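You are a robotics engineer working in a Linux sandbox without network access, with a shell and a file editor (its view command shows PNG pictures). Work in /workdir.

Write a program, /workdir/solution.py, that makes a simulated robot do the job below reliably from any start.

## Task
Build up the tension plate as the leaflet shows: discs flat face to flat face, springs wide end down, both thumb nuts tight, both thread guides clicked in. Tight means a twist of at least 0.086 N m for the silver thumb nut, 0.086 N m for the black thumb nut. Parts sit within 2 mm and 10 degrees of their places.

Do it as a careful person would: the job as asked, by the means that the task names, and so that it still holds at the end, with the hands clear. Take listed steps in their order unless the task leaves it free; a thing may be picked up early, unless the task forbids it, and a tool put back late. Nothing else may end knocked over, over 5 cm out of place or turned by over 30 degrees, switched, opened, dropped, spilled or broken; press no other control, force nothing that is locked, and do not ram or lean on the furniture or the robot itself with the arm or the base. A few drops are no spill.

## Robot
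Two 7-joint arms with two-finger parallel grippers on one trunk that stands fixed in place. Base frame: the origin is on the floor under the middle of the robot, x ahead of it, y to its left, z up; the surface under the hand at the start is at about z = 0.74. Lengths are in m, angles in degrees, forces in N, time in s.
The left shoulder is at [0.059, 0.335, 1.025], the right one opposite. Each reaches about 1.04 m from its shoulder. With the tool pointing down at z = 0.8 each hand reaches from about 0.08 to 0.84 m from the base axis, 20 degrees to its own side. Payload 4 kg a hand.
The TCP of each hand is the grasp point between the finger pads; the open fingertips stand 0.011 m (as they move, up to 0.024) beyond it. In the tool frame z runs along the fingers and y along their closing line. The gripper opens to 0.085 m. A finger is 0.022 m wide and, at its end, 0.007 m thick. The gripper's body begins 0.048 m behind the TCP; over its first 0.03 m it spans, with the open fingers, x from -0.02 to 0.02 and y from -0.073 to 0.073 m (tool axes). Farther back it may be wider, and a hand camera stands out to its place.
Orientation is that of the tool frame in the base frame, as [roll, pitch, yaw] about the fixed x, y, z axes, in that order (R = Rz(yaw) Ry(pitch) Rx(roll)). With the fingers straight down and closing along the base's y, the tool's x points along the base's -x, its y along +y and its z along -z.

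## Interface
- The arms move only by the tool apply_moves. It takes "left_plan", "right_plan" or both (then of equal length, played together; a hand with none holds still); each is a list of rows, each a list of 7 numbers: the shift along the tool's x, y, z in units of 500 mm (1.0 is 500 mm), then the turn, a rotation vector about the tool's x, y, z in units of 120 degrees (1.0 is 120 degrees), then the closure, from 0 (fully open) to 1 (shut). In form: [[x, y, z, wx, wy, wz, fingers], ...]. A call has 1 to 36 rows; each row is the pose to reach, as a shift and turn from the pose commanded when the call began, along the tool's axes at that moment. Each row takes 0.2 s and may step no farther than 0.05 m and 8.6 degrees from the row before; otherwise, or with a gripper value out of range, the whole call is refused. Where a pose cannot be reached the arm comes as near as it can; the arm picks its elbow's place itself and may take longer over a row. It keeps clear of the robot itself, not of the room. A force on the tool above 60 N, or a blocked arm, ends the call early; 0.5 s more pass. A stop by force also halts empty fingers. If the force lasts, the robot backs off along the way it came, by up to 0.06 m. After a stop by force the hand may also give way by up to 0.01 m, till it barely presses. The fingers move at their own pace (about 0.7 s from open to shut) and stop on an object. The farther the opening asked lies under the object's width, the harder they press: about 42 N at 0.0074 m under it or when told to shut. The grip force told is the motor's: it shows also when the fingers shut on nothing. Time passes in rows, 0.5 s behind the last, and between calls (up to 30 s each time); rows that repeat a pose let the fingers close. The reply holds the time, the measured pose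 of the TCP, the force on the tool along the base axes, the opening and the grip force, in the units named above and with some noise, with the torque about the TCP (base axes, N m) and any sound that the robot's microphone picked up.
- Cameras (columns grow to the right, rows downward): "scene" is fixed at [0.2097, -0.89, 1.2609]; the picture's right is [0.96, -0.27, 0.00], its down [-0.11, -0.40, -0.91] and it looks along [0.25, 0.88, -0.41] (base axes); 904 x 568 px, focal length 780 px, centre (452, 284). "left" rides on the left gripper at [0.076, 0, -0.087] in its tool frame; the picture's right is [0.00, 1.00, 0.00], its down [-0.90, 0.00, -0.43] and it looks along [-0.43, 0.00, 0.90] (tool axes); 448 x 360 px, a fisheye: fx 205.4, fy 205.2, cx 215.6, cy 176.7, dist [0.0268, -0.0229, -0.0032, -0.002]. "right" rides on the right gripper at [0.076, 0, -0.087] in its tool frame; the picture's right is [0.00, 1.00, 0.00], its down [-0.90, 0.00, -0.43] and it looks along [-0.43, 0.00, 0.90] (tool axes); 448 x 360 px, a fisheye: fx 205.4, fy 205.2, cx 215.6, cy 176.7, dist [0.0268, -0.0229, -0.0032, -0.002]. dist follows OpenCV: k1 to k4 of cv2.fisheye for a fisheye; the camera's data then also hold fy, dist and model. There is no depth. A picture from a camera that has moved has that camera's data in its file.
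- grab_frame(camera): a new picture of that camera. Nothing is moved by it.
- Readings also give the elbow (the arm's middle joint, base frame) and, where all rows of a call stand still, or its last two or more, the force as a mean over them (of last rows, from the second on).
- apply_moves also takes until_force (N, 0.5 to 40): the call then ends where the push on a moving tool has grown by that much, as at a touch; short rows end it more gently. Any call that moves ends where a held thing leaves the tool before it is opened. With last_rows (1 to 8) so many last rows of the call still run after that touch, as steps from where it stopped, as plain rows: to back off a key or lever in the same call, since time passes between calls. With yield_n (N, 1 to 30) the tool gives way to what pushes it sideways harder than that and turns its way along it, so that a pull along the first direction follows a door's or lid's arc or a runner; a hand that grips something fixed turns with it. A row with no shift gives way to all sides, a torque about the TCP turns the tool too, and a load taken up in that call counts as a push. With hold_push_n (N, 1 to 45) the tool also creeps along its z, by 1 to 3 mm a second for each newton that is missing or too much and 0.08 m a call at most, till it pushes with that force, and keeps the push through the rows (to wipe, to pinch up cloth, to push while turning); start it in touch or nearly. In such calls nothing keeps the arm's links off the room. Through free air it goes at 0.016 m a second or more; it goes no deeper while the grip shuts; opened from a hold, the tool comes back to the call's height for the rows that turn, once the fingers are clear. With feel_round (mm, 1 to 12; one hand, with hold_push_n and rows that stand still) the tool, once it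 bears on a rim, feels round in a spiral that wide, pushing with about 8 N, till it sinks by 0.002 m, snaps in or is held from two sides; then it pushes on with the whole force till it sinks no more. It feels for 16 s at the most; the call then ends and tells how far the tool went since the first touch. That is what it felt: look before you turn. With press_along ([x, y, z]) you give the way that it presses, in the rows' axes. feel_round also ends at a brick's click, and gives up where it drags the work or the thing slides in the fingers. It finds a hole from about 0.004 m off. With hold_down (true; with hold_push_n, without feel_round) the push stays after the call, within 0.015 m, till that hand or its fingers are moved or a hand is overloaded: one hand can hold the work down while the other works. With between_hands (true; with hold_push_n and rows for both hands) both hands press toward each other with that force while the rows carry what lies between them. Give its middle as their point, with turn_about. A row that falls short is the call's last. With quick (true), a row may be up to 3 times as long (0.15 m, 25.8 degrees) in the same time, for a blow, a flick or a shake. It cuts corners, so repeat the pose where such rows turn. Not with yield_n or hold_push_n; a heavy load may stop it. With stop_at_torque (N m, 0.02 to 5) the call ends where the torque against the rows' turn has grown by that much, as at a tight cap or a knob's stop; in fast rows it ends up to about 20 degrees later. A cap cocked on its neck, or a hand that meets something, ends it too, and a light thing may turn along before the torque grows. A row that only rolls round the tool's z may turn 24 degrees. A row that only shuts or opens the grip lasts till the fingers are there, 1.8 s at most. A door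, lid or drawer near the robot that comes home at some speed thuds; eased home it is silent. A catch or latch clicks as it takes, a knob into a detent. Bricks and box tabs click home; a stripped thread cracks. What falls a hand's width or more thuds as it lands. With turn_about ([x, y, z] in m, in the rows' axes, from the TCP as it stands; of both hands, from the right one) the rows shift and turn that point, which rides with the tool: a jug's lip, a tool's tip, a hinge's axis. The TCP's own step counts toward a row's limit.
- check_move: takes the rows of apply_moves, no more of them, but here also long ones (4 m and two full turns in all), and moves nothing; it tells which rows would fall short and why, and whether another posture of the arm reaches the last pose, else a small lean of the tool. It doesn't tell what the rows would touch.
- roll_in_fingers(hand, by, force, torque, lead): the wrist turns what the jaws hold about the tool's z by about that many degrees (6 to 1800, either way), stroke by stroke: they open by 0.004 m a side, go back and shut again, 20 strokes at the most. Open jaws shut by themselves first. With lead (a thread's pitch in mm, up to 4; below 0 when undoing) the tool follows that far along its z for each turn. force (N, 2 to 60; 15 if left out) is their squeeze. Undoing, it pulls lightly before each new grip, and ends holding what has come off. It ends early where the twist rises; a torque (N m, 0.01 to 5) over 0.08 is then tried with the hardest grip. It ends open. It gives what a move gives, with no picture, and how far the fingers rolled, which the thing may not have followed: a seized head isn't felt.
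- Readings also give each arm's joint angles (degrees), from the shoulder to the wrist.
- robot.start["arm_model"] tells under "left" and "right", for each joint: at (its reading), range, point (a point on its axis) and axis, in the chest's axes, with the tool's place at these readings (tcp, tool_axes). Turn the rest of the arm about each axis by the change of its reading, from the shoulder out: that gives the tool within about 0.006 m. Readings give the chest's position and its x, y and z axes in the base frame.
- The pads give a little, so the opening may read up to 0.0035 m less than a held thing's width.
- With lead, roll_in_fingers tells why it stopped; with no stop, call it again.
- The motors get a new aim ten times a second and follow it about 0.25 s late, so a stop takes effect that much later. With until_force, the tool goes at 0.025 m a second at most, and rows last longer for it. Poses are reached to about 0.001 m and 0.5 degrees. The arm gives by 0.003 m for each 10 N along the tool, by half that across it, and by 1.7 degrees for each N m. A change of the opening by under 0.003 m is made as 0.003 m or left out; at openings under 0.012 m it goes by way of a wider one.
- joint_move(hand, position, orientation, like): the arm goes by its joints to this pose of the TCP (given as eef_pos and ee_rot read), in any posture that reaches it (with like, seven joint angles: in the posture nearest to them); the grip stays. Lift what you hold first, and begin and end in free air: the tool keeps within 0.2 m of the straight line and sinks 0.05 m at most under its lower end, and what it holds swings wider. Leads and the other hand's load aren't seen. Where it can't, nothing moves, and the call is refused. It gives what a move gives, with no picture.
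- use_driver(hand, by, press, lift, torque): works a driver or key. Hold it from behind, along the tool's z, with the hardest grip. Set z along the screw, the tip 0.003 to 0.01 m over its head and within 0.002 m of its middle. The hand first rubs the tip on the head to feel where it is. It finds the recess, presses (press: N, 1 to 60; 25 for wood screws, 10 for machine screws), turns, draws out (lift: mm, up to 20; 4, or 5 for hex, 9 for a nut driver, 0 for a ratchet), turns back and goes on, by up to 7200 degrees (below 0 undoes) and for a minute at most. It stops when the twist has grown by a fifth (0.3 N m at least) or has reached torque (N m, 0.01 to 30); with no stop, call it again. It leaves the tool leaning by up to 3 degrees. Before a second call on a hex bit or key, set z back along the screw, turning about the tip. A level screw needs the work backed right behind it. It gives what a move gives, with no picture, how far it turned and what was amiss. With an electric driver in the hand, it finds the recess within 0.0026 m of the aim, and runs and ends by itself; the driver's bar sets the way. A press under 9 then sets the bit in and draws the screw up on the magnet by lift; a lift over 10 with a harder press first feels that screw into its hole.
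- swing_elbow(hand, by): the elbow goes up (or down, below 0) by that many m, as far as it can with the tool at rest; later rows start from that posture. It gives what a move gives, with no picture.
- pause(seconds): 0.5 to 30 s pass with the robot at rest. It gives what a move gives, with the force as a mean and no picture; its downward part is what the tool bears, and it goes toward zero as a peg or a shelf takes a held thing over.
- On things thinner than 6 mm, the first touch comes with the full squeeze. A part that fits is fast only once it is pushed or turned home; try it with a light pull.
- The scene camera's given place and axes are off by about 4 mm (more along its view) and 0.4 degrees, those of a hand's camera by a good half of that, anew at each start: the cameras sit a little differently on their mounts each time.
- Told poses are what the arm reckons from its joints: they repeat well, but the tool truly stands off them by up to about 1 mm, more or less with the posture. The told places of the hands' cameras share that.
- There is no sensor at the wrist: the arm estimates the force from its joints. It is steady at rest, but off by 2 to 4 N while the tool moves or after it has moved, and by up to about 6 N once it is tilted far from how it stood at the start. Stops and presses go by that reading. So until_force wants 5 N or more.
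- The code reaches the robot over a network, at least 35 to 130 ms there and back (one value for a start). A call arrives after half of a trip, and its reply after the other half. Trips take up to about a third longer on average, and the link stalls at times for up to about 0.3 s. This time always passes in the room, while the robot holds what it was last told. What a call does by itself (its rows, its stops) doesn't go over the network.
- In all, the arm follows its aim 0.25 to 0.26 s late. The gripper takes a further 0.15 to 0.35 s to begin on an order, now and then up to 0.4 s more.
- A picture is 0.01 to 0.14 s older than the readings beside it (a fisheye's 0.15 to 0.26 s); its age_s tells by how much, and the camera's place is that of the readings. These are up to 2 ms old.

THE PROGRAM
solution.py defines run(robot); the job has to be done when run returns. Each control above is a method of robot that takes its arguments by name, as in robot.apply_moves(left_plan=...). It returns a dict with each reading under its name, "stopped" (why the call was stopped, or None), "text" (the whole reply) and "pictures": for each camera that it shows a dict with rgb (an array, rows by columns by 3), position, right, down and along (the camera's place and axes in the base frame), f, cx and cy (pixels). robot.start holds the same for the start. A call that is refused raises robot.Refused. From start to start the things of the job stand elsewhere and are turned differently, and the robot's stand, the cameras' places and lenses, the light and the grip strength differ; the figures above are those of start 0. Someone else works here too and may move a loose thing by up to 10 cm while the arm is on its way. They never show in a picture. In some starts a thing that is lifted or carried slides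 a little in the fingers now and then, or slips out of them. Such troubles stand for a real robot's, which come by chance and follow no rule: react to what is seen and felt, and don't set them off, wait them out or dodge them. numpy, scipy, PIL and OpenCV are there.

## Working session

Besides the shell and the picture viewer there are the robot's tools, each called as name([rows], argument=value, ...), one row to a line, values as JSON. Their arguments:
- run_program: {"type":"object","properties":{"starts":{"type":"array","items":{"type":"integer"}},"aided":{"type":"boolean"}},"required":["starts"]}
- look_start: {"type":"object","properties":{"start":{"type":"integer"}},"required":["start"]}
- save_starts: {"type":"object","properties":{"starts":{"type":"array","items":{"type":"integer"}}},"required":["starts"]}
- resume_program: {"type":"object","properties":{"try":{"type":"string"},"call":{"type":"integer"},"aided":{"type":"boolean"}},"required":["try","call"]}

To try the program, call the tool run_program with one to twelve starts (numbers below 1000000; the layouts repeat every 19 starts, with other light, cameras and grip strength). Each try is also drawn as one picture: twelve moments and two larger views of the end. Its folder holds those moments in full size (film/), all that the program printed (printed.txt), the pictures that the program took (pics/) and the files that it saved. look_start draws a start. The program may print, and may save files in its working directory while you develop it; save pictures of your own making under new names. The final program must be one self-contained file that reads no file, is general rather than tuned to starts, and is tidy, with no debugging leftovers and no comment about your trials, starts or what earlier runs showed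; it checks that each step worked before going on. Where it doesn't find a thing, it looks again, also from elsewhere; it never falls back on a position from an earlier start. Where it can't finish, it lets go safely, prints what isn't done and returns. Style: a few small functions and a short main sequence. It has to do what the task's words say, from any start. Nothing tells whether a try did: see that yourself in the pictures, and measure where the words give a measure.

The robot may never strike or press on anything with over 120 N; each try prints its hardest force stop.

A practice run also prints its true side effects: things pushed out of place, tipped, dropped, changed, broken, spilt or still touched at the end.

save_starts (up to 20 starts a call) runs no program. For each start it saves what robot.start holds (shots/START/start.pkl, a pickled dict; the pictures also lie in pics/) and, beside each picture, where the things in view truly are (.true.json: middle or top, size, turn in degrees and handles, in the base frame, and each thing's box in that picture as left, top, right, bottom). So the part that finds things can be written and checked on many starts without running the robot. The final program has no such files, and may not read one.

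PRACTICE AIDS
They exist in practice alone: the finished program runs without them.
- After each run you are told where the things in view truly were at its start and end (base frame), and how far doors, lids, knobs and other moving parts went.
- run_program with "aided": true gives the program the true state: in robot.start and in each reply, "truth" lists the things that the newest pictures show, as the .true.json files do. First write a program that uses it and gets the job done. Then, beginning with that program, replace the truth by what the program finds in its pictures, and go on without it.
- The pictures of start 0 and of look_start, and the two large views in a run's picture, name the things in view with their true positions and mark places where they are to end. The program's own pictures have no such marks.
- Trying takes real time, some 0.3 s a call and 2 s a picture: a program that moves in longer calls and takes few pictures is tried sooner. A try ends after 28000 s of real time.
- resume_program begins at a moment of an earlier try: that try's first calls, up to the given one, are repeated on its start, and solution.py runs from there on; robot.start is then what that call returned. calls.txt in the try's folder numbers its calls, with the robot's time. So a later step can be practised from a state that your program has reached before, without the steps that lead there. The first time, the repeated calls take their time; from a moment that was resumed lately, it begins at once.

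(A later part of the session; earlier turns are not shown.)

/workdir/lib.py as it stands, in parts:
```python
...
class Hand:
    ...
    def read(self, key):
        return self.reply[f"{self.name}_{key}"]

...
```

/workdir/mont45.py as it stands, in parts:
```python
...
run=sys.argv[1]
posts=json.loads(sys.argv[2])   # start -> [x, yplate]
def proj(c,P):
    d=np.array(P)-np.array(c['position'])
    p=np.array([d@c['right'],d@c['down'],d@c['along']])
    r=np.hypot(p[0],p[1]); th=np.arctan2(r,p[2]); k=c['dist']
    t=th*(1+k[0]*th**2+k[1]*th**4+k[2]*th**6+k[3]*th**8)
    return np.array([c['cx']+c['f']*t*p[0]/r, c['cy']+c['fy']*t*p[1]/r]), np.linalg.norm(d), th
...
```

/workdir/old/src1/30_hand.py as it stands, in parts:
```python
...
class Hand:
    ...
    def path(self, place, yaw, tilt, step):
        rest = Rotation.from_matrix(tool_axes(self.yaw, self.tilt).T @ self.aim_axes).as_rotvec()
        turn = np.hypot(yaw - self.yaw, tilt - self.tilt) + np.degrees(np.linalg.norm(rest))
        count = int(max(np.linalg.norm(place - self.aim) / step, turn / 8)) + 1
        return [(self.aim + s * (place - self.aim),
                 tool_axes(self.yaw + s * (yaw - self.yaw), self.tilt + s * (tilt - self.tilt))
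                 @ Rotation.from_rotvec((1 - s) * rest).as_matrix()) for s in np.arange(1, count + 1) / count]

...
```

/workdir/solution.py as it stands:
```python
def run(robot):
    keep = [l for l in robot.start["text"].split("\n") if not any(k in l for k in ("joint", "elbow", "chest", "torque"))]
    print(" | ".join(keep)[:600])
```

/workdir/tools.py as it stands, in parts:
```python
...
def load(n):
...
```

resume_program(try="045_start1023", call=158)

```text
start 1023: the program ran to its end; ended at 286 s after 0 calls; force stops 0; side effects: none; picture: runs/048_start1023/film.png
truly, at the start (base frame, m): white felt washer middle [0.328, 0.3, 0.762], turned 100.0 degrees; small tension disc middle [0.338, 0.245, 0.759], turned 100.0 degrees; small tension disc middle [0.347, 0.19, 0.762], turned 100.0 degrees; small spring seat middle [0.357, 0.135, 0.762], turned 100.0 degrees; blue spacer barrel middle [0.55, -0.306, 0.745], turned 15.0 degrees; red felt washer middle [0.368, -0.266, 0.762], turned 106.0 degrees; large tension disc middle [0.384, -0.32, 0.759], turned 106.0 degrees; large tension disc middle [0.399, -0.374, 0.762], turned 106.0 degrees; large spring seat middle [0.414, -0.428, 0.762], turned 106.0 degrees; large beehive spring middle [0.331, -0.041, 0.749], turned 29.0 degrees; silver thumb nut middle [0.582, 0.213, 0.748], turned 10.0 degrees; thread guide middle [0.436, -0.18, 0.747], turned 50.0 degrees; black thumb nut middle [0.413, 0.034, 0.748], turned -42.0 degrees; thread guide middle [0.295, 0.019, 0.747], turned -129.0 degrees; leaflet middle [0.634, -0.05, 0.887], turned -90.0 degrees; peg board middle [0.42, -0.339, 0.752], turned -74.0 degrees
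truly, at the end (base frame, m): white felt washer middle [0.328, 0.3, 0.762], turned 100.0 degrees; small tension disc middle [0.338, 0.245, 0.759], turned 100.0 degrees; small tension disc middle [0.347, 0.19, 0.762], turned 100.0 degrees; small spring seat middle [0.357, 0.135, 0.762], turned 100.0 degrees; blue spacer barrel middle [0.48, -0.082, 0.779], turned 23.0 degrees; red felt washer middle [0.368, -0.266, 0.762], turned 106.0 degrees; large tension disc middle [0.384, -0.32, 0.759], turned 106.0 degrees; large tension disc middle [0.399, -0.374, 0.762], turned 106.0 degrees; large spring seat middle [0.414, -0.428, 0.762], turned 106.0 degrees; large beehive spring middle [0.331, -0.041, 0.749], turned 29.0 degrees; silver thumb nut middle [0.582, 0.213, 0.748], turned 10.0 degrees; thread guide middle [0.436, -0.18, 0.747], turned 50.0 degrees; black thumb nut middle [0.413, 0.034, 0.748], turned -42.0 degrees; thread guide middle [0.295, 0.019, 0.747], turned -129.0 degrees; peg board middle [0.42, -0.339, 0.752], turned -74.0 degrees; leaflet middle [0.634, -0.05, 0.887], turned -90.0 degrees
time: 286.0 | left_eef_pos: [0.32, 0.4, 1.0] | left_ee_rot: [-179.9, -0.1, -159.9] | left_force: [-0.6, -0.6, -1.9] | left_mean force: [-0.69, -0.57, -1.73] | left_width: 0.0852 | left_grip_force: 0.2 | right_eef_pos: [0.452, -0.1607, 0.7899] | right_ee_rot: [180.0, 25.2, 52.1] | right_force: [0.1, 0.7, 0.4] | right_mean force: [0.12, 0.58, 0.3] | right_width: 0.0268 | right_grip_force: 0.0
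```

resume_program(try="045_start1012", call=126)

```text
start 1012: the program ran to its end; ended at 233 s after 0 calls; force stops 0; side effects: none; picture: runs/049_start1012/film.png
truly, at the start (base frame, m): white felt washer middle [0.354, 0.446, 0.762], turned 92.0 degrees; small tension disc middle [0.355, 0.39, 0.759], turned 92.0 degrees; small tension disc middle [0.357, 0.334, 0.762], turned 92.0 degrees; small spring seat middle [0.358, 0.278, 0.762], turned 92.0 degrees; small beehive spring middle [0.249, 0.424, 0.747], turned -113.0 degrees; blue spacer barrel middle [0.388, 0.071, 0.753], turned -24.0 degrees; red felt washer middle [0.355, -0.032, 0.762], turned 62.0 degrees; large tension disc middle [0.329, -0.082, 0.759], turned 62.0 degrees; large tension disc middle [0.302, -0.131, 0.762], turned 62.0 degrees; large spring seat middle [0.276, -0.18, 0.762], turned 62.0 degrees; large beehive spring middle [0.337, 0.077, 0.749], turned 131.0 degrees; silver thumb nut middle [0.288, 0.375, 0.748], turned -167.0 degrees; thread guide middle [0.33, 0.208, 0.747], turned 116.0 degrees; black thumb nut middle [0.41, -0.138, 0.752], turned -95.0 degrees; thread guide middle [0.444, -0.299, 0.747], turned -46.0 degrees; leaflet middle [0.557, 0.11, 0.887], turned -91.0 degrees
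truly, at the end (base frame, m): white felt washer middle [0.354, 0.446, 0.762], turned 92.0 degrees; small tension disc middle [0.355, 0.39, 0.759], turned 92.0 degrees; small tension disc middle [0.357, 0.334, 0.762], turned 92.0 degrees; small spring seat middle [0.358, 0.278, 0.762], turned 92.0 degrees; small beehive spring middle [0.249, 0.424, 0.747], turned -113.0 degrees; blue spacer barrel middle [0.345, 0.069, 0.745], turned -125.0 degrees; red felt washer middle [0.355, -0.032, 0.762], turned 62.0 degrees; large tension disc middle [0.329, -0.082, 0.759], turned 62.0 degrees; large tension disc middle [0.302, -0.131, 0.762], turned 62.0 degrees; large spring seat middle [0.276, -0.18, 0.762], turned 62.0 degrees; large beehive spring middle [0.302, 0.085, 0.749], turned 171.0 degrees; silver thumb nut middle [0.288, 0.375, 0.748], turned -167.0 degrees; thread guide middle [0.33, 0.208, 0.747], turned 116.0 degrees; black thumb nut middle [0.41, -0.138, 0.752], turned -95.0 degrees; thread guide middle [0.444, -0.299, 0.747], turned -46.0 degrees; leaflet middle [0.557, 0.11, 0.887], turned -91.0 degrees
time: 233.3 | left_eef_pos: [0.3203, 0.4002, 1.0001] | left_ee_rot: [-179.8, 0.1, -159.9] | left_force: [-2.2, 1.3, 0.9] | left_mean force: [-2.3, 1.32, 0.89] | left_width: 0.0852 | left_grip_force: 0.1 | right_eef_pos: [0.3897, 0.0714, 0.7986] | right_ee_rot: [-180.0, -0.1, 0.1] | right_force: [-1.6, -0.2, 0.7] | right_mean force: [-1.55, -0.34, 0.57] | right_width: 0.0 | right_grip_force: 32.0 | stopped in row 11 (right hand): the held thing left the tool; the commanded pose is now the measured one
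```

resume_program(try="045_start1012", call=245)

```text
start 1012: the program ran to its end; ended at 455 s after 0 calls; force stops 0; side effects: tn main guide is still touched; picture: runs/050_start1012/film.png
truly, at the start (base frame, m): white felt washer middle [0.354, 0.446, 0.762], turned 92.0 degrees; small tension disc middle [0.355, 0.39, 0.759], turned 92.0 degrees; small tension disc middle [0.357, 0.334, 0.762], turned 92.0 degrees; small spring seat middle [0.358, 0.278, 0.762], turned 92.0 degrees; small beehive spring middle [0.249, 0.424, 0.747], turned -113.0 degrees; blue spacer barrel middle [0.388, 0.071, 0.753], turned -24.0 degrees; red felt washer middle [0.355, -0.032, 0.762], turned 62.0 degrees; large tension disc middle [0.329, -0.082, 0.759], turned 62.0 degrees; large tension disc middle [0.302, -0.131, 0.762], turned 62.0 degrees; large spring seat middle [0.276, -0.18, 0.762], turned 62.0 degrees; large beehive spring middle [0.337, 0.077, 0.749], turned 131.0 degrees; silver thumb nut middle [0.288, 0.375, 0.748], turned -167.0 degrees; thread guide middle [0.33, 0.208, 0.747], turned 116.0 degrees; black thumb nut middle [0.41, -0.138, 0.752], turned -95.0 degrees; thread guide middle [0.444, -0.299, 0.747], turned -46.0 degrees; leaflet middle [0.557, 0.11, 0.887], turned -91.0 degrees
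truly, at the end (base frame, m): 
time: 455.0 | left_eef_pos: [0.3201, 0.4, 1.0001] | left_ee_rot: [179.8, -0.2, -159.9] | left_force: [-1.7, 1.9, 0.8] | left_mean force: [-1.66, 1.89, 0.79] | left_width: 0.0852 | left_grip_force: 0.1 | right_eef_pos: [0.3409, 0.1343, 0.7689] | right_ee_rot: [179.9, 25.3, 90.0] | right_force: [0.3, -1.5, 5.5] | right_mean force: [0.22, -1.53, 5.45] | right_width: 0.0127 | right_grip_force: 39.7
```

resume_program(try="045_start1018", call=235)

```text
start 1018: the program ran to its end; ended at 505 s after 0 calls; force stops 0; side effects: none; picture: runs/051_start1018/film.png
truly, at the start (base frame, m): white felt washer middle [0.395, 0.284, 0.762], turned 90.0 degrees; small tension disc middle [0.395, 0.228, 0.759], turned 90.0 degrees; small tension disc middle [0.395, 0.172, 0.762], turned 90.0 degrees; small spring seat middle [0.395, 0.116, 0.762], turned 90.0 degrees; small beehive spring middle [0.596, 0.245, 0.747], turned -59.0 degrees; blue spacer barrel middle [0.295, -0.367, 0.745], turned -144.0 degrees; red felt washer middle [0.373, -0.197, 0.762], turned 99.0 degrees; large tension disc middle [0.382, -0.253, 0.759], turned 99.0 degrees; large tension disc middle [0.391, -0.308, 0.762], turned 99.0 degrees; large spring seat middle [0.4, -0.363, 0.762], turned 99.0 degrees; large beehive spring middle [0.329, -0.022, 0.749], turned 8.0 degrees; silver thumb nut middle [0.297, 0.169, 0.748], turned -49.0 degrees; thread guide middle [0.562, -0.051, 0.746], turned -51.0 degrees; black thumb nut middle [0.382, -0.039, 0.748], turned 162.0 degrees; thread guide middle [0.63, -0.3, 0.747], turned 159.0 degrees; peg board middle [0.416, -0.276, 0.752], turned -81.0 degrees
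truly, at the end (base frame, m): white felt washer middle [0.395, 0.284, 0.762], turned 90.0 degrees; small tension disc middle [0.395, 0.228, 0.759], turned 90.0 degrees; small tension disc middle [0.395, 0.172, 0.762], turned 90.0 degrees; small spring seat middle [0.395, 0.116, 0.762], turned 90.0 degrees; small beehive spring middle [0.596, 0.245, 0.747], turned -59.0 degrees; blue spacer barrel middle [0.48, -0.082, 0.779], turned -145.0 degrees; red felt washer middle [0.373, -0.197, 0.762], turned 99.0 degrees; large tension disc middle [0.382, -0.253, 0.759], turned 99.0 degrees; large tension disc middle [0.391, -0.308, 0.762], turned 99.0 degrees; large spring seat middle [0.4, -0.363, 0.762], turned 99.0 degrees; large beehive spring middle [0.329, -0.022, 0.749], turned 8.0 degrees; silver thumb nut middle [0.297, 0.169, 0.748], turned -49.0 degrees; thread guide middle [0.48, -0.132, 0.779], turned 155.0 degrees; black thumb nut middle [0.382, -0.039, 0.748], turned 162.0 degrees; peg board middle [0.416, -0.276, 0.752], turned -81.0 degrees; leaflet middle [0.634, -0.05, 0.887], turned -90.0 degrees
time: 504.7 | left_eef_pos: [0.3198, 0.4, 0.9998] | left_ee_rot: [-179.9, 0.0, -160.1] | left_force: [0.7, -0.9, 3.1] | left_mean force: [0.72, -0.83, 3.19] | left_width: 0.0852 | left_grip_force: 0.1 | right_eef_pos: [0.6276, -0.3059, 0.7657] | right_ee_rot: [-179.9, -40.1, 60.0] | right_force: [-2.4, -1.4, -0.8] | right_mean force: [-2.29, -1.39, -0.79] | right_width: 0.0 | right_grip_force: 27.0
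```

resume_program(try="045_start1020", call=162)

```text
start 1020: the program ran to its end; ended at 294 s after 0 calls; force stops 0; side effects: none; picture: runs/052_start1020/film.png
truly, at the start (base frame, m): white felt washer middle [0.468, 0.28, 0.762], turned 69.0 degrees; small tension disc middle [0.448, 0.228, 0.759], turned 69.0 degrees; small tension disc middle [0.428, 0.175, 0.762], turned 69.0 degrees; small spring seat middle [0.408, 0.123, 0.762], turned 69.0 degrees; small beehive spring middle [0.379, -0.064, 0.747], turned -148.0 degrees; blue spacer barrel middle [0.615, -0.435, 0.745], turned 128.0 degrees; red felt washer middle [0.445, -0.216, 0.762], turned 90.0 degrees; large tension disc middle [0.445, -0.272, 0.759], turned 90.0 degrees; large tension disc middle [0.445, -0.328, 0.762], turned 90.0 degrees; large spring seat middle [0.445, -0.384, 0.762], turned 90.0 degrees; large beehive spring middle [0.447, -0.096, 0.749], turned 43.0 degrees; silver thumb nut middle [0.429, -0.004, 0.748], turned 108.0 degrees; thread guide middle [0.631, 0.377, 0.747], turned 150.0 degrees; black thumb nut middle [0.6, -0.294, 0.748], turned -3.0 degrees; thread guide middle [0.341, 0.046, 0.747], turned 117.0 degrees; leaflet middle [0.663, -0.029, 0.887], turned -94.0 degrees
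truly, at the end (base frame, m): small tension disc middle [0.448, 0.228, 0.759], turned 69.0 degrees; small tension disc middle [0.428, 0.175, 0.762], turned 69.0 degrees; small spring seat middle [0.408, 0.123, 0.762], turned 69.0 degrees; small beehive spring middle [0.379, -0.064, 0.747], turned -148.0 degrees; blue spacer barrel middle [0.53, -0.083, 0.779], turned 126.0 degrees; red felt washer middle [0.445, -0.216, 0.762], turned 90.0 degrees; large tension disc middle [0.445, -0.272, 0.759], turned 90.0 degrees; large tension disc middle [0.445, -0.328, 0.762], turned 90.0 degrees; large spring seat middle [0.445, -0.384, 0.762], turned 90.0 degrees; large beehive spring middle [0.447, -0.096, 0.749], turned 43.0 degrees; silver thumb nut middle [0.429, -0.004, 0.748], turned 108.0 degrees; thread guide middle [0.459, -0.128, 0.747], turned 122.0 degrees; black thumb nut middle [0.6, -0.294, 0.748], turned -3.0 degrees; thread guide middle [0.341, 0.046, 0.747], turned 117.0 degrees; leaflet middle [0.663, -0.029, 0.887], turned -94.0 degrees; peg board middle [0.466, 0.191, 0.752], turned -111.0 degrees
time: 294.0 | left_eef_pos: [0.4581, 0.0022, 0.8444] | left_ee_rot: [-179.6, 0.4, -83.4] | left_force: [1.1, 1.6, -0.8] | left_width: 0.0 | left_grip_force: 26.3 | right_eef_pos: [0.3201, -0.3996, 1.0] | right_ee_rot: [-179.9, 0.2, 160.2] | right_force: [-0.4, 3.0, 1.2] | right_width: 0.0853 | right_grip_force: 0.0 | stopped in row 15 (left hand): the held thing left the tool; the commanded pose is now the measured one
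```

resume_program(try="045_start1023", call=159)

```text
start 1023: the program ran to its end; ended at 289 s after 0 calls; force stops 0; side effects: none; picture: runs/053_start1023/film.png
truly, at the start (base frame, m): white felt washer middle [0.328, 0.3, 0.762], turned 100.0 degrees; small tension disc middle [0.338, 0.245, 0.759], turned 100.0 degrees; small tension disc middle [0.347, 0.19, 0.762], turned 100.0 degrees; small spring seat middle [0.357, 0.135, 0.762], turned 100.0 degrees; blue spacer barrel middle [0.55, -0.306, 0.745], turned 15.0 degrees; red felt washer middle [0.368, -0.266, 0.762], turned 106.0 degrees; large tension disc middle [0.384, -0.32, 0.759], turned 106.0 degrees; large tension disc middle [0.399, -0.374, 0.762], turned 106.0 degrees; large spring seat middle [0.414, -0.428, 0.762], turned 106.0 degrees; large beehive spring middle [0.331, -0.041, 0.749], turned 29.0 degrees; silver thumb nut middle [0.582, 0.213, 0.748], turned 10.0 degrees; thread guide middle [0.436, -0.18, 0.747], turned 50.0 degrees; black thumb nut middle [0.413, 0.034, 0.748], turned -42.0 degrees; thread guide middle [0.295, 0.019, 0.747], turned -129.0 degrees; leaflet middle [0.634, -0.05, 0.887], turned -90.0 degrees; peg board middle [0.42, -0.339, 0.752], turned -74.0 degrees
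truly, at the end (base frame, m): white felt washer middle [0.328, 0.3, 0.762], turned 100.0 degrees; small tension disc middle [0.338, 0.245, 0.759], turned 100.0 degrees; small tension disc middle [0.347, 0.19, 0.762], turned 100.0 degrees; small spring seat middle [0.357, 0.135, 0.762], turned 100.0 degrees; small beehive spring middle [0.498, 0.076, 0.747], turned 77.0 degrees; blue spacer barrel middle [0.48, -0.082, 0.779], turned 23.0 degrees; red felt washer middle [0.368, -0.266, 0.762], turned 106.0 degrees; large tension disc middle [0.384, -0.32, 0.759], turned 106.0 degrees; large tension disc middle [0.399, -0.374, 0.762], turned 106.0 degrees; large spring seat middle [0.414, -0.428, 0.762], turned 106.0 degrees; large beehive spring middle [0.331, -0.041, 0.749], turned 29.0 degrees; silver thumb nut middle [0.582, 0.213, 0.748], turned 10.0 degrees; thread guide middle [0.378, -0.163, 0.747], turned -48.0 degrees; black thumb nut middle [0.413, 0.034, 0.748], turned -42.0 degrees; thread guide middle [0.295, 0.019, 0.747], turned -129.0 degrees; peg board middle [0.42, -0.339, 0.752], turned -74.0 degrees
time: 288.7 | left_eef_pos: [0.32, 0.4001, 1.0] | left_ee_rot: [-179.9, -0.1, -159.9] | left_force: [-0.9, -0.6, -1.8] | left_mean force: [-0.73, -0.59, -1.72] | left_width: 0.0852 | left_grip_force: 0.2 | right_eef_pos: [0.4451, -0.1693, 0.767] | right_ee_rot: [179.9, 25.2, 52.1] | right_force: [1.2, 0.5, 1.4] | right_mean force: [1.09, 0.5, 1.33] | right_width: 0.0268 | right_grip_force: 0.0
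```

```bash
cd /workdir && sed -n 1035,1098p old/final_045.py; grep -n "^GUIDE\|^class Kind" -A6 old/final_045.py | head -60
```

```text
def heading(axis):
    return np.degrees(np.arctan2(axis[1], axis[0]))


def guide_options(hand, part):
    """Ways to take a lying guide so that a quarter turn of the hand, camera up, stands it on its pin."""
    yaw = ((heading(part.axis) + 180) * hand.side + 50) % 360 - 50
    return [(tilt, (yaw * hand.side, tilt), offset, depth)
            for tilt, offset, depth in ((25, 2, 2.2), (33, 4, 2.2), (42, 6, 2.5))]


def standing_tilt(kind, axis, sense):
    """The tilt at which a hand would hold a part the right way up, given its axis in the tool's frame."""
    x, _, z = axis * (sense if kind.two_ended else -np.sign(axis[2]) or 1)
    return -np.degrees(np.arctan2(x, -z))


def laying_tilt(kind, axis, sense):
    """The tilt at which a hand would hold a part as it is best taken from the table."""
    if abs(axis[1]) > 0.7:
        return 0
    tilt = standing_tilt(kind, axis, sense)
    return tilt % 180 - 90 if kind is GUIDE else tilt


def any_options(hand, part, sense):
    """Ways to take a part that lies badly; better those that leave the least to do once it is set down."""
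    options = []
    for angles in product(hand.side * np.arange(0, 281, 10), range(-50, 51, 10), (0, -12, 12, -24, 24)):
        (yaw, tilt, lean), axis = angles, part.axis @ Pose(None, *angles).frame.axes
        askew = np.degrees(np.arcsin(min(abs(axis[1]), 1)))
        wanted = laying_tilt(part.kind, axis, sense)
        cost = min(askew, 90 - askew) + 0.25 * abs(tilt) + 0.6 * abs(lean) + abs(yaw - 110 * hand.side) / 30
        cost += 0.8 * abs(wanted - np.clip(wanted, *LAYING_TILTS)) + 0.1 * abs(wanted)
        cost += (askew > 45) * (12 if part.kind is GUIDE else 80) + 120 * (22 < askew < 72)
        shares = {1: 0, 0.7: 3.6, 0.35: 7.8, -0.5: 30}
        if part.kind in DISCS:
            shares = {1: 0, 0.7: 3.6, 0.53: 5.6, **({-0.5: 18} if tilt == lean == 0 else {})}
        options += [(cost + 1.5 * abs(offset) + shallow, angles, offset, share * part.kind.depth)
                    for offset, (share, shallow) in product((0, -4, 4, -7, 7), shares.items())]
    return options


# ---------------------------------------------------------------- taking parts and fitting them

TALLEST_PART = 38


@dataclass(eq=False)
class Step:
    """A kind of part, the height at which its middle is to end, where, and whether head up (1) or head down (-1)."""
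    kind: Kind
    height: float
    post: Post
    sense: int = 1

    @property
    def place(self):
        return np.array([self.post.x, self.post.y, self.height], float)

    def __str__(self):
        return f"{'lower ' * (self.sense < 0)}{self.kind.name} at the {self.post.name}"


595:class Kind:
596-    """A round part, by the corners (radius, height) of its section and its tone against the table with a tolerance.
597-
598-    The pads take it at the height of its waist, with their tips at best this deep beyond it.
599-    A knurled one shows ribs there.
600-    """
601-
--
675:GUIDE_SECTION = [(0, 0), (2, 0), (2, 8), (6.5, 8), (6.5, 10.8), (4, 12.5), (6.5, 14.2), (6.5, 26), (0, 26)]
676:GUIDE = Kind("thread guide", GUIDE_SECTION, *CERAMIC, 20, 5, posture=LYING)
677-RED_FELT = Kind("red felt washer", washer(3.4, 10, 5), *RED, 2.5, 4.5)
678-WHITE_FELT = Kind("white felt washer", washer(2.9, 7.5, 5), *WHITE, 2.5, 4.5)
679-LARGE_DISC = Kind("large tension disc", dish(3.4, 12.2, 15.1), *STEEL, 3.8, 4.5)
680-SMALL_DISC = Kind("small tension disc", dish(2.9, 9.2, 11.5), *STEEL, 3.8, 4.5)
681-LARGE_SEAT = Kind("large spring seat", washer(3.4, 10, 5), *BRASS, 2.5, 4.5)
682-SMALL_SEAT = Kind("small spring seat", washer(3.2, 7.5, 5.2), *BRASS, 2.5, 4.5)
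```

resume_program(try="045_start1021", call=498)

```text
start 1021: the program ran to its end; ended at 921 s after 0 calls; force stops 0; side effects: tn pre upper is still touched; tn pre seat is still touched; picture: runs/054_start1021/film.png
truly, at the start (base frame, m): white felt washer middle [0.376, 0.394, 0.762], turned 90.0 degrees; small tension disc middle [0.377, 0.338, 0.759], turned 90.0 degrees; small tension disc middle [0.377, 0.282, 0.762], turned 90.0 degrees; small spring seat middle [0.377, 0.226, 0.762], turned 90.0 degrees; small beehive spring middle [0.283, 0.284, 0.747], turned 144.0 degrees; blue spacer barrel middle [0.328, -0.01, 0.745], turned -65.0 degrees; red felt washer middle [0.299, -0.144, 0.762], turned 104.0 degrees; large tension disc middle [0.313, -0.199, 0.759], turned 104.0 degrees; large tension disc middle [0.327, -0.253, 0.762], turned 104.0 degrees; large spring seat middle [0.341, -0.307, 0.762], turned 104.0 degrees; large beehive spring middle [0.416, -0.37, 0.749], turned -7.0 degrees; silver thumb nut middle [0.443, 0.168, 0.748], turned -109.0 degrees; thread guide middle [0.357, 0.097, 0.747], turned 100.0 degrees; black thumb nut middle [0.337, 0.164, 0.748], turned 141.0 degrees; thread guide middle [0.3, 0.045, 0.747], turned 10.0 degrees; leaflet middle [0.556, 0.061, 0.887], turned -90.0 degrees
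truly, at the end (base frame, m): white felt washer middle [0.43, 0.083, 0.776], turned 90.0 degrees; small tension disc middle [0.43, 0.083, 0.778], turned 90.0 degrees; small tension disc middle [0.43, 0.083, 0.783], turned 90.0 degrees; small spring seat middle [0.429, 0.083, 0.789], turned 91.0 degrees; small beehive spring middle [0.28, 0.378, 0.747], turned 150.0 degrees; blue spacer barrel middle [0.43, 0.016, 0.779], turned -67.0 degrees; red felt washer middle [0.43, 0.017, 0.786], turned 113.0 degrees; large tension disc middle [0.43, 0.017, 0.788], turned 102.0 degrees; large tension disc middle [0.43, 0.017, 0.793], turned 90.0 degrees; large spring seat middle [0.43, 0.017, 0.794], turned 108.0 degrees; large beehive spring middle [0.416, -0.37, 0.749], turned -7.0 degrees; silver thumb nut middle [0.443, 0.168, 0.748], turned -109.0 degrees; thread guide middle [0.43, 0.132, 0.779], turned 83.0 degrees; black thumb nut middle [0.337, 0.164, 0.748], turned 141.0 degrees; thread guide middle [0.43, -0.032, 0.779], turned -112.0 degrees; leaflet middle [0.556, 0.061, 0.887], turned -90.0 degrees
time: 920.8 | left_eef_pos: [0.429, 0.0834, 0.8085] | left_ee_rot: [-180.0, 0.0, -89.8] | left_force: [-1.5, -0.1, 2.7] | left_mean force: [-1.3, -0.04, 2.61] | left_width: 0.0152 | left_grip_force: 24.5 | right_eef_pos: [0.3196, -0.4002, 1.0] | right_ee_rot: [-179.9, 0.0, 159.9] | right_force: [1.2, -0.6, 2.1] | right_mean force: [1.2, -0.67, 2.03] | right_width: 0.0853 | right_grip_force: 0.1
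```

resume_program(try="045_start1021", call=642)

```text
start 1021: the program ran to its end; ended at 1098 s after 0 calls; force stops 0; side effects: tn pre spring is still touched; picture: runs/055_start1021/film.png
truly, at the start (base frame, m): white felt washer middle [0.376, 0.394, 0.762], turned 90.0 degrees; small tension disc middle [0.377, 0.338, 0.759], turned 90.0 degrees; small tension disc middle [0.377, 0.282, 0.762], turned 90.0 degrees; small spring seat middle [0.377, 0.226, 0.762], turned 90.0 degrees; small beehive spring middle [0.283, 0.284, 0.747], turned 144.0 degrees; blue spacer barrel middle [0.328, -0.01, 0.745], turned -65.0 degrees; red felt washer middle [0.299, -0.144, 0.762], turned 104.0 degrees; large tension disc middle [0.313, -0.199, 0.759], turned 104.0 degrees; large tension disc middle [0.327, -0.253, 0.762], turned 104.0 degrees; large spring seat middle [0.341, -0.307, 0.762], turned 104.0 degrees; large beehive spring middle [0.416, -0.37, 0.749], turned -7.0 degrees; silver thumb nut middle [0.443, 0.168, 0.748], turned -109.0 degrees; thread guide middle [0.357, 0.097, 0.747], turned 100.0 degrees; black thumb nut middle [0.337, 0.164, 0.748], turned 141.0 degrees; thread guide middle [0.3, 0.045, 0.747], turned 10.0 degrees; leaflet middle [0.556, 0.061, 0.887], turned -90.0 degrees
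truly, at the end (base frame, m): small tension disc middle [0.43, 0.083, 0.778], turned 90.0 degrees; small tension disc middle [0.43, 0.083, 0.783], turned 90.0 degrees; small spring seat middle [0.43, 0.083, 0.785], turned 90.0 degrees; small beehive spring middle [0.329, 0.05, 0.767], turned 129.0 degrees; blue spacer barrel middle [0.43, 0.016, 0.779], turned -67.0 degrees; large tension disc middle [0.43, 0.017, 0.788], turned 102.0 degrees; large tension disc middle [0.43, 0.017, 0.793], turned 90.0 degrees; large spring seat middle [0.43, 0.017, 0.794], turned 108.0 degrees; large beehive spring middle [0.416, -0.37, 0.749], turned -7.0 degrees; silver thumb nut middle [0.443, 0.168, 0.748], turned -109.0 degrees; thread guide middle [0.43, 0.132, 0.779], turned 83.0 degrees; black thumb nut middle [0.337, 0.164, 0.748], turned 141.0 degrees; thread guide middle [0.43, -0.032, 0.779], turned -112.0 degrees; leaflet middle [0.556, 0.061, 0.887], turned -90.0 degrees; peg board middle [0.349, -0.218, 0.752], turned -76.0 degrees; peg board middle [0.406, 0.31, 0.752], turned -90.0 degrees
time: 1098.3 | left_eef_pos: [0.3288, 0.0463, 0.7866] | left_ee_rot: [-179.9, 9.8, -89.7] | left_force: [-1.2, 1.0, 1.0] | left_mean force: [-0.91, 1.18, -0.08] | left_width: 0.0139 | left_grip_force: 24.5 | right_eef_pos: [0.3197, -0.3998, 0.9996] | right_ee_rot: [-179.7, 0.1, 160.4] | right_force: [-0.6, 0.0, 0.8] | right_mean force: [-0.6, 0.0, 0.78] | right_width: 0.0853 | right_grip_force: 0.1
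```

resume_program(try="045_start1021", call=818)

```text
start 1021: the program ran to its end; ended at 1585 s after 0 calls; force stops 0; side effects: tn pre nut is still touched; picture: runs/056_start1021/film.png
truly, at the start (base frame, m): white felt washer middle [0.376, 0.394, 0.762], turned 90.0 degrees; small tension disc middle [0.377, 0.338, 0.759], turned 90.0 degrees; small tension disc middle [0.377, 0.282, 0.762], turned 90.0 degrees; small spring seat middle [0.377, 0.226, 0.762], turned 90.0 degrees; small beehive spring middle [0.283, 0.284, 0.747], turned 144.0 degrees; blue spacer barrel middle [0.328, -0.01, 0.745], turned -65.0 degrees; red felt washer middle [0.299, -0.144, 0.762], turned 104.0 degrees; large tension disc middle [0.313, -0.199, 0.759], turned 104.0 degrees; large tension disc middle [0.327, -0.253, 0.762], turned 104.0 degrees; large spring seat middle [0.341, -0.307, 0.762], turned 104.0 degrees; large beehive spring middle [0.416, -0.37, 0.749], turned -7.0 degrees; silver thumb nut middle [0.443, 0.168, 0.748], turned -109.0 degrees; thread guide middle [0.357, 0.097, 0.747], turned 100.0 degrees; black thumb nut middle [0.337, 0.164, 0.748], turned 141.0 degrees; thread guide middle [0.3, 0.045, 0.747], turned 10.0 degrees; leaflet middle [0.556, 0.061, 0.887], turned -90.0 degrees
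truly, at the end (base frame, m): small tension disc middle [0.43, 0.083, 0.778], turned 90.0 degrees; small tension disc middle [0.43, 0.083, 0.783], turned 90.0 degrees; small spring seat middle [0.43, 0.083, 0.785], turned 90.0 degrees; small beehive spring middle [0.302, 0.043, 0.746], turned 97.0 degrees; blue spacer barrel middle [0.43, 0.016, 0.779], turned -67.0 degrees; large tension disc middle [0.43, 0.016, 0.788], turned 103.0 degrees; large tension disc middle [0.431, 0.017, 0.793], turned 90.0 degrees; large spring seat middle [0.431, 0.017, 0.795], turned 108.0 degrees; large beehive spring middle [0.43, 0.017, 0.806], turned -10.0 degrees; silver thumb nut middle [0.441, 0.168, 0.749], turned -111.0 degrees; thread guide middle [0.43, 0.132, 0.779], turned 83.0 degrees; black thumb nut middle [0.43, 0.017, 0.823], turned -109.0 degrees; thread guide middle [0.43, -0.032, 0.779], turned -112.0 degrees; peg board middle [0.406, 0.31, 0.752], turned -90.0 degrees; leaflet middle [0.556, 0.061, 0.887], turned -90.0 degrees; peg board middle [0.349, -0.218, 0.752], turned -76.0 degrees
time: 1585.5 | left_eef_pos: [0.4407, 0.1681, 0.7706] | left_ee_rot: [179.9, 0.1, -89.9] | left_force: [0.1, 0.9, 0.0] | left_mean force: [0.11, 0.83, -0.14] | left_width: 0.0195 | left_grip_force: 24.5 | right_eef_pos: [0.3198, -0.4002, 1.0] | right_ee_rot: [-179.9, 0.1, 160.1] | right_force: [0.0, 0.0, 1.6] | right_mean force: [0.03, 0.0, 1.57] | right_width: 0.0853 | right_grip_force: 0.1
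```

```bash
cd /workdir && cat > m2.py <<'E'
import json,cv2,numpy as np,glob,os
exec(open('mont45.py').read().split('rows=[]')[0].split('posts=json.loads(sys.argv[2])   # start -> [x, yplate]')[1])
d='runs/045_start1021/pics'
fs=sorted([f for f in glob.glob(d+'/*.json') if 'scene' not in f], key=lambda f:int(os.path.basename(f).split('_')[0]))
num=[int(os.path.basename(f).split('_')[0]) for f in fs]
tiles=[]
for n in (558,703,783,886,1039):
    f=fs[num.index(n)+1]; c=json.load(open(f)); uv,dist,th=proj(c,[0.43,0.083,0.792])
    im=cv2.imread(f[:-5]+'.png'); h=int(205*0.04/dist)
    t=cv2.resize(cv2.getRectSubPix(im,(int(1.3*h),2*h),(float(uv[0]),float(uv[1]))),(260,400),interpolation=cv2.INTER_CUBIC)[::-1,::-1].copy()
    cv2.putText(t,str(n),(3,18),0,0.6,(0,0,255),2); tiles.append(t)
cv2.imwrite('mont_1021.png',np.hstack(tiles))
E
python3 m2.py
```

```text
(no output)
```

View /workdir/mont_1021.png

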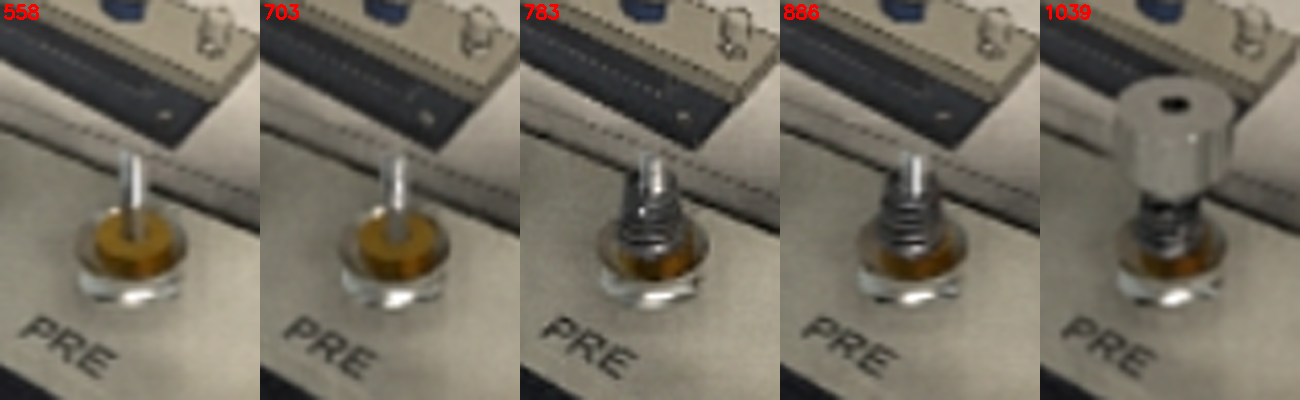

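resume_program(try="045_start1021", call=819)

```text
start 1021: the program ran to its end; ended at 1588 s after 0 calls; force stops 0; side effects: tn pre nut is still touched; picture: runs/057_start1021/film.png
truly, at the start (base frame, m): white felt washer middle [0.376, 0.394, 0.762], turned 90.0 degrees; small tension disc middle [0.377, 0.338, 0.759], turned 90.0 degrees; small tension disc middle [0.377, 0.282, 0.762], turned 90.0 degrees; small spring seat middle [0.377, 0.226, 0.762], turned 90.0 degrees; small beehive spring middle [0.283, 0.284, 0.747], turned 144.0 degrees; blue spacer barrel middle [0.328, -0.01, 0.745], turned -65.0 degrees; red felt washer middle [0.299, -0.144, 0.762], turned 104.0 degrees; large tension disc middle [0.313, -0.199, 0.759], turned 104.0 degrees; large tension disc middle [0.327, -0.253, 0.762], turned 104.0 degrees; large spring seat middle [0.341, -0.307, 0.762], turned 104.0 degrees; large beehive spring middle [0.416, -0.37, 0.749], turned -7.0 degrees; silver thumb nut middle [0.443, 0.168, 0.748], turned -109.0 degrees; thread guide middle [0.357, 0.097, 0.747], turned 100.0 degrees; black thumb nut middle [0.337, 0.164, 0.748], turned 141.0 degrees; thread guide middle [0.3, 0.045, 0.747], turned 10.0 degrees; leaflet middle [0.556, 0.061, 0.887], turned -90.0 degrees
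truly, at the end (base frame, m): small tension disc middle [0.43, 0.083, 0.778], turned 90.0 degrees; small tension disc middle [0.43, 0.083, 0.783], turned 90.0 degrees; small spring seat middle [0.43, 0.083, 0.785], turned 90.0 degrees; small beehive spring middle [0.302, 0.043, 0.746], turned 97.0 degrees; blue spacer barrel middle [0.43, 0.016, 0.779], turned -67.0 degrees; large tension disc middle [0.43, 0.016, 0.788], turned 103.0 degrees; large tension disc middle [0.431, 0.017, 0.793], turned 90.0 degrees; large spring seat middle [0.431, 0.017, 0.795], turned 108.0 degrees; large beehive spring middle [0.43, 0.017, 0.806], turned -10.0 degrees; silver thumb nut middle [0.442, 0.167, 0.773], turned -111.0 degrees; thread guide middle [0.43, 0.132, 0.779], turned 83.0 degrees; black thumb nut middle [0.43, 0.017, 0.823], turned -109.0 degrees; thread guide middle [0.43, -0.032, 0.779], turned -112.0 degrees; leaflet middle [0.556, 0.061, 0.887], turned -90.0 degrees; peg board middle [0.406, 0.31, 0.752], turned -90.0 degrees; peg board middle [0.349, -0.218, 0.752], turned -76.0 degrees
time: 1588.2 | left_eef_pos: [0.4412, 0.1672, 0.7955] | left_ee_rot: [-180.0, 0.0, -89.9] | left_force: [1.1, 1.6, -2.4] | left_mean force: [0.88, 1.58, -2.13] | left_width: 0.0195 | left_grip_force: 24.5 | right_eef_pos: [0.3198, -0.4002, 1.0] | right_ee_rot: [-179.9, 0.1, 160.1] | right_force: [0.0, 0.0, 1.6] | right_mean force: [0.01, 0.0, 1.56] | right_width: 0.0853 | right_grip_force: 0.1
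```

resume_program(try="045_start1021", call=643)

```text
start 1021: the program ran to its end; ended at 1100 s after 0 calls; force stops 0; side effects: tn pre spring is still touched; picture: runs/058_start1021/film.png
truly, at the start (base frame, m): white felt washer middle [0.376, 0.394, 0.762], turned 90.0 degrees; small tension disc middle [0.377, 0.338, 0.759], turned 90.0 degrees; small tension disc middle [0.377, 0.282, 0.762], turned 90.0 degrees; small spring seat middle [0.377, 0.226, 0.762], turned 90.0 degrees; small beehive spring middle [0.283, 0.284, 0.747], turned 144.0 degrees; blue spacer barrel middle [0.328, -0.01, 0.745], turned -65.0 degrees; red felt washer middle [0.299, -0.144, 0.762], turned 104.0 degrees; large tension disc middle [0.313, -0.199, 0.759], turned 104.0 degrees; large tension disc middle [0.327, -0.253, 0.762], turned 104.0 degrees; large spring seat middle [0.341, -0.307, 0.762], turned 104.0 degrees; large beehive spring middle [0.416, -0.37, 0.749], turned -7.0 degrees; silver thumb nut middle [0.443, 0.168, 0.748], turned -109.0 degrees; thread guide middle [0.357, 0.097, 0.747], turned 100.0 degrees; black thumb nut middle [0.337, 0.164, 0.748], turned 141.0 degrees; thread guide middle [0.3, 0.045, 0.747], turned 10.0 degrees; leaflet middle [0.556, 0.061, 0.887], turned -90.0 degrees
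truly, at the end (base frame, m): small tension disc middle [0.43, 0.083, 0.778], turned 90.0 degrees; small tension disc middle [0.43, 0.083, 0.783], turned 90.0 degrees; small spring seat middle [0.43, 0.083, 0.785], turned 90.0 degrees; small beehive spring middle [0.329, 0.049, 0.832], turned 129.0 degrees; blue spacer barrel middle [0.43, 0.016, 0.779], turned -67.0 degrees; large tension disc middle [0.43, 0.017, 0.788], turned 102.0 degrees; large tension disc middle [0.43, 0.017, 0.793], turned 90.0 degrees; large spring seat middle [0.43, 0.017, 0.794], turned 108.0 degrees; large beehive spring middle [0.416, -0.37, 0.749], turned -7.0 degrees; thread guide middle [0.43, 0.132, 0.779], turned 83.0 degrees; black thumb nut middle [0.337, 0.164, 0.748], turned 141.0 degrees; thread guide middle [0.43, -0.032, 0.779], turned -112.0 degrees; leaflet middle [0.556, 0.061, 0.887], turned -90.0 degrees; peg board middle [0.349, -0.218, 0.752], turned -76.0 degrees; peg board middle [0.406, 0.31, 0.752], turned -90.0 degrees; orange heel lift middle [0.291, -0.76, 0.744], turned -84.0 degrees
time: 1100.1 | left_eef_pos: [0.3291, 0.0457, 0.8517] | left_ee_rot: [-179.9, 9.8, -89.7] | left_force: [-1.1, 1.5, -2.6] | left_mean force: [-1.17, 1.54, -1.88] | left_width: 0.0139 | left_grip_force: 24.5 | right_eef_pos: [0.3197, -0.3999, 0.9996] | right_ee_rot: [-179.7, 0.1, 160.4] | right_force: [-0.6, 0.0, 0.8] | right_mean force: [-0.6, 0.0, 0.82] | right_width: 0.0853 | right_grip_force: 0.1
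```

```bash
cd /workdir && cp old/final_045.py solution.py && md5sum solution.py
sed -n 1,224p solution.py
```

```text
c4bbb184c940dc6eea8b0d0e9837c125  solution.py
"""Builds up the thread tension plate in the leaflet's order, finding everything with the hand cameras.

Lengths are in mm and angles in degrees. Places are in the plate's frame: its origin is on the table under the
plate's middle, with x away from the robot, y to the left and z up.
"""
from contextlib import suppress
from dataclasses import dataclass, field, replace
from functools import cache, cached_property
from itertools import combinations, islice, product

import cv2
import numpy as np
from scipy import ndimage, optimize
from scipy.spatial.transform import Rotation

UP = np.array([0.0, 0.0, 1.0])
FULL_OPEN = 85.3
SIDES = {"right": -1, "left": 1}


class Trouble(Exception):
    """A step that did not work."""


def about(axis, degrees):
    return Rotation.from_euler(axis, degrees, degrees=True).as_matrix()


def rotation(vector):
    return Rotation.from_rotvec(vector, degrees=True).as_matrix()


def unit(v):
    return v / (np.linalg.norm(v, axis=-1, keepdims=True) + 1e-12)


def dot(a, b):
    return np.einsum("...i,...i->...", a, b)


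def grid(*ranges):
    return np.stack(np.meshgrid(*ranges, indexing="ij"), -1).reshape(-1, len(ranges)).astype(float)


def ring(radius, height):
    angles = np.linspace(0, 2 * np.pi, max(8, round(2.5 * radius)), endpoint=False)
    return np.column_stack([radius * np.cos(angles), radius * np.sin(angles), np.full(len(angles), height)])


def blur(image, sigma):
    return cv2.GaussianBlur(image, (0, 0), sigma)


@dataclass
class Frame:
    """An origin and three axes, as the columns of a matrix."""
    origin: np.ndarray
    axes: np.ndarray

    @classmethod
    def flat(cls, x, y, yaw, z=0.0):
        return cls(np.array([x, y, z], float), about("z", yaw))

    def outer(self, points):
        return self.origin + np.asarray(points) @ self.axes.T

    def inner(self, points):
        return (np.asarray(points) - self.origin) @ self.axes


@dataclass
class Box:
    """A block between two corners of a frame."""
    low: tuple
    high: tuple
    frame: Frame = field(default_factory=lambda: Frame.flat(0, 0, 0))

    def gap(self, points):
        """How far the points are outside; below zero inside."""
        p = self.frame.inner(points)
        over = np.maximum(self.low - p, p - self.high)
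        return np.linalg.norm(np.maximum(over, 0), axis=-1) + np.minimum(over.max(-1), 0)

    @property
    def borders(self):
        """Its edges above the table, as the ends of short pieces."""
        corners = grid(*zip(np.maximum(self.low, [-np.inf, -np.inf, 0]), self.high))
        edges = [(a, b) for a, b in combinations(corners, 2) if (a != b).sum() == 1]
        lines = [np.linspace(a, b, int(np.abs(b - a).max() / 8) + 2) for a, b in edges]
        return self.frame.outer(np.vstack([np.stack([ends[:-1], ends[1:]], 1) for ends in lines]))

    def hides(self, points, eye):
        p = self.frame.inner(points)
        ray = self.frame.inner(eye) - p + 1e-9
        a, b = (np.add(self.low, 1) - p) / ray, (np.subtract(self.high, 1) - p) / ray
        return np.minimum(a, b).max(-1).clip(0) < np.maximum(a, b).min(-1).clip(None, 1)


# ---------------------------------------------------------------- pictures

OPEN_GRIPPER = np.array([[10, 360], [20, 295], [52, 238], [92, 234], [126, 196], [156, 196], [158, 238], [142, 276],
                         [152, 283], [278, 283], [288, 276], [272, 238], [272, 196], [304, 196], [338, 234],
                         [376, 238], [412, 295], [422, 360]])


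def lookup(image, pixels):
    """The image's values at the pixels, interpolated; zero outside."""
    flat = pixels.reshape(-1, 2).astype(np.float32)
    padded = np.pad(flat, ((0, -len(flat) % 1024), (0, 0))).reshape(-1, 1024, 2)
    values = cv2.remap(image, padded, None, cv2.INTER_LINEAR).reshape(-1, *image.shape[2:])
    return values[:len(flat)].reshape(pixels.shape[:-1] + image.shape[2:])


def edge_field(image):
    """Each edge as a vector at twice its normal's angle, about as long for a faint edge as for a strong one."""
    gx, gy = cv2.Sobel(image, cv2.CV_32F, 1, 0), cv2.Sobel(image, cv2.CV_32F, 0, 1)
    xx, yy, xy = dot(gx, gx), dot(gy, gy), dot(gx, gy)
    strength = np.sqrt(xx + yy) + 1e-6
    noise = np.median(strength[strength > 1e-3])
    return np.dstack([xx - yy, 2 * xy]) / (strength * (np.sqrt(blur(xx + yy, 3)) + 2 * noise))[..., None]


@cache
def free_pixels(shape, cx, cy, radius):
    """One where a hand camera sees past its open gripper, zero elsewhere."""
    rows, columns = np.indices(shape)
    return cv2.fillPoly(np.float32(np.hypot(columns - cx, rows - cy) < radius), [OPEN_GRIPPER], 0)


class View:
    """One fisheye picture with the place of its camera."""

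    def __init__(self, picture, tool, mount, frame):
        self.picture, self.tool, self.kept_edges = picture, tool, None
        self.free = free_pixels(picture["rgb"].shape[:2], picture["cx"], picture["cy"], picture["f"])
        self.remount(mount, frame)

    @property
    def rgb(self):
        return np.float32(self.picture["rgb"])

    def remount(self, mount, frame):
        """Corrects the camera's told place by a shift and a turn along the tool's axes."""
        told = np.array([self.picture[k] for k in ("right", "down", "along")], float).T
        self.eye = frame.inner(np.multiply(self.picture["position"], 1000) + self.tool @ mount[:3])
        self.axes = frame.axes.T @ rotation(self.tool @ mount[3:]) @ told

    @cached_property
    def tone(self):
        """Log colour as lightness, redness and blueness, each against the table's."""
        log = np.log(blur(self.rgb, 0.6) + 8)
        seen = log[self.free > 0]
        low, high = np.percentile(seen.mean(1), [55, 90])
        log -= np.median(seen[(seen.mean(1) >= low) & (seen.mean(1) <= high)], 0)
        return np.dstack([log.mean(2), log[..., 0] - log[..., 1], log[..., 2] - log[..., 1]])

    def edges(self, bench):
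        """The edge field at twice the picture's size, in thousandths, less what the bench's own borders explain."""
        if self.kept_edges is None:
            edges = edge_field(blur(cv2.resize(self.rgb, None, fx=2, fy=2, interpolation=cv2.INTER_CUBIC), 1.0))
            pieces, known = bench.borders[self.shows(bench.borders).all(1)], np.zeros_like(edges)
            for start, end in 2 * self.project(pieces[~bench.hides(pieces.mean(1), self.eye)]) + 0.5:
                u, v = unit(end - start)
                cv2.line(known, np.int32(start.round()), np.int32(end.round()), (v * v - u * u, -2 * u * v), 7)
            self.kept_edges = np.int16(1000 * (edges - dot(edges, known).clip(0)[..., None] * known))
        return self.kept_edges

    def project(self, points):
        p, q = self.picture, (points - self.eye) @ self.axes
        radius = np.hypot(q[..., 0], q[..., 1]) + 1e-12
        angle = np.arctan2(radius, q[..., 2])
        bent = np.where(angle < 1.3, angle * np.polyval([*p["dist"][::-1], 1], angle ** 2), 9) / radius
        return q[..., :2] * bent[..., None] * [p["f"], p["fy"]] + [p["cx"], p["cy"]]

    def sample(self, image, points):
        return lookup(image, self.project(points))

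    def shows(self, points):
        return self.sample(self.free, points) > 0.99


# ---------------------------------------------------------------- the hands

CRUISE = 140
CAMERA = 76, 0, -87
ROUGH_PLATE = 500, 0, 0, 740
WORKING_POSTURE = [-20, 10, -30, 105, 10, 70, 130]
STRAIGHT_ARM = [-25, 5, 0, 138]


@dataclass
class Pose:
    """Where the TCP is. The fingers point down, the camera toward the robot; they lean left, tilt away, then yaw."""
    place: np.ndarray
    yaw: float
    tilt: float = 0.0
    lean: float = 0.0

    @property
    def frame(self):
        return Frame(self.place, about("ZYX", [self.yaw, -self.tilt, self.lean]) * [-1, 1, -1])

    def apart(self, other):
        """The distance and the angle between two poses."""
        turn = other.yaw - self.yaw, other.tilt - self.tilt, other.lean - self.lean
        return np.linalg.norm(other.place - self.place), np.linalg.norm(turn)

    def moved(self, shift):
        return replace(self, place=self.place + shift)

    def toward(self, other, share):
        return Pose(*(a + share * (b - a) for a, b in zip(vars(self).values(), vars(other).values())))


def line(start, end, step):
    """The poses of a straight move, no more than a step or 8 degrees apart."""
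    count = int(max(np.divide(start.apart(end), [step, 7.5]))) + 1
    return [start.toward(end, (k + 1) / count) for k in range(count)]


def detour(start, end):
    """The corners of a way that goes up, across well in front of the leaflet, and down."""
    def raised(pose):
        return pose.moved(UP * max(CRUISE - pose.place[2], 0))
```

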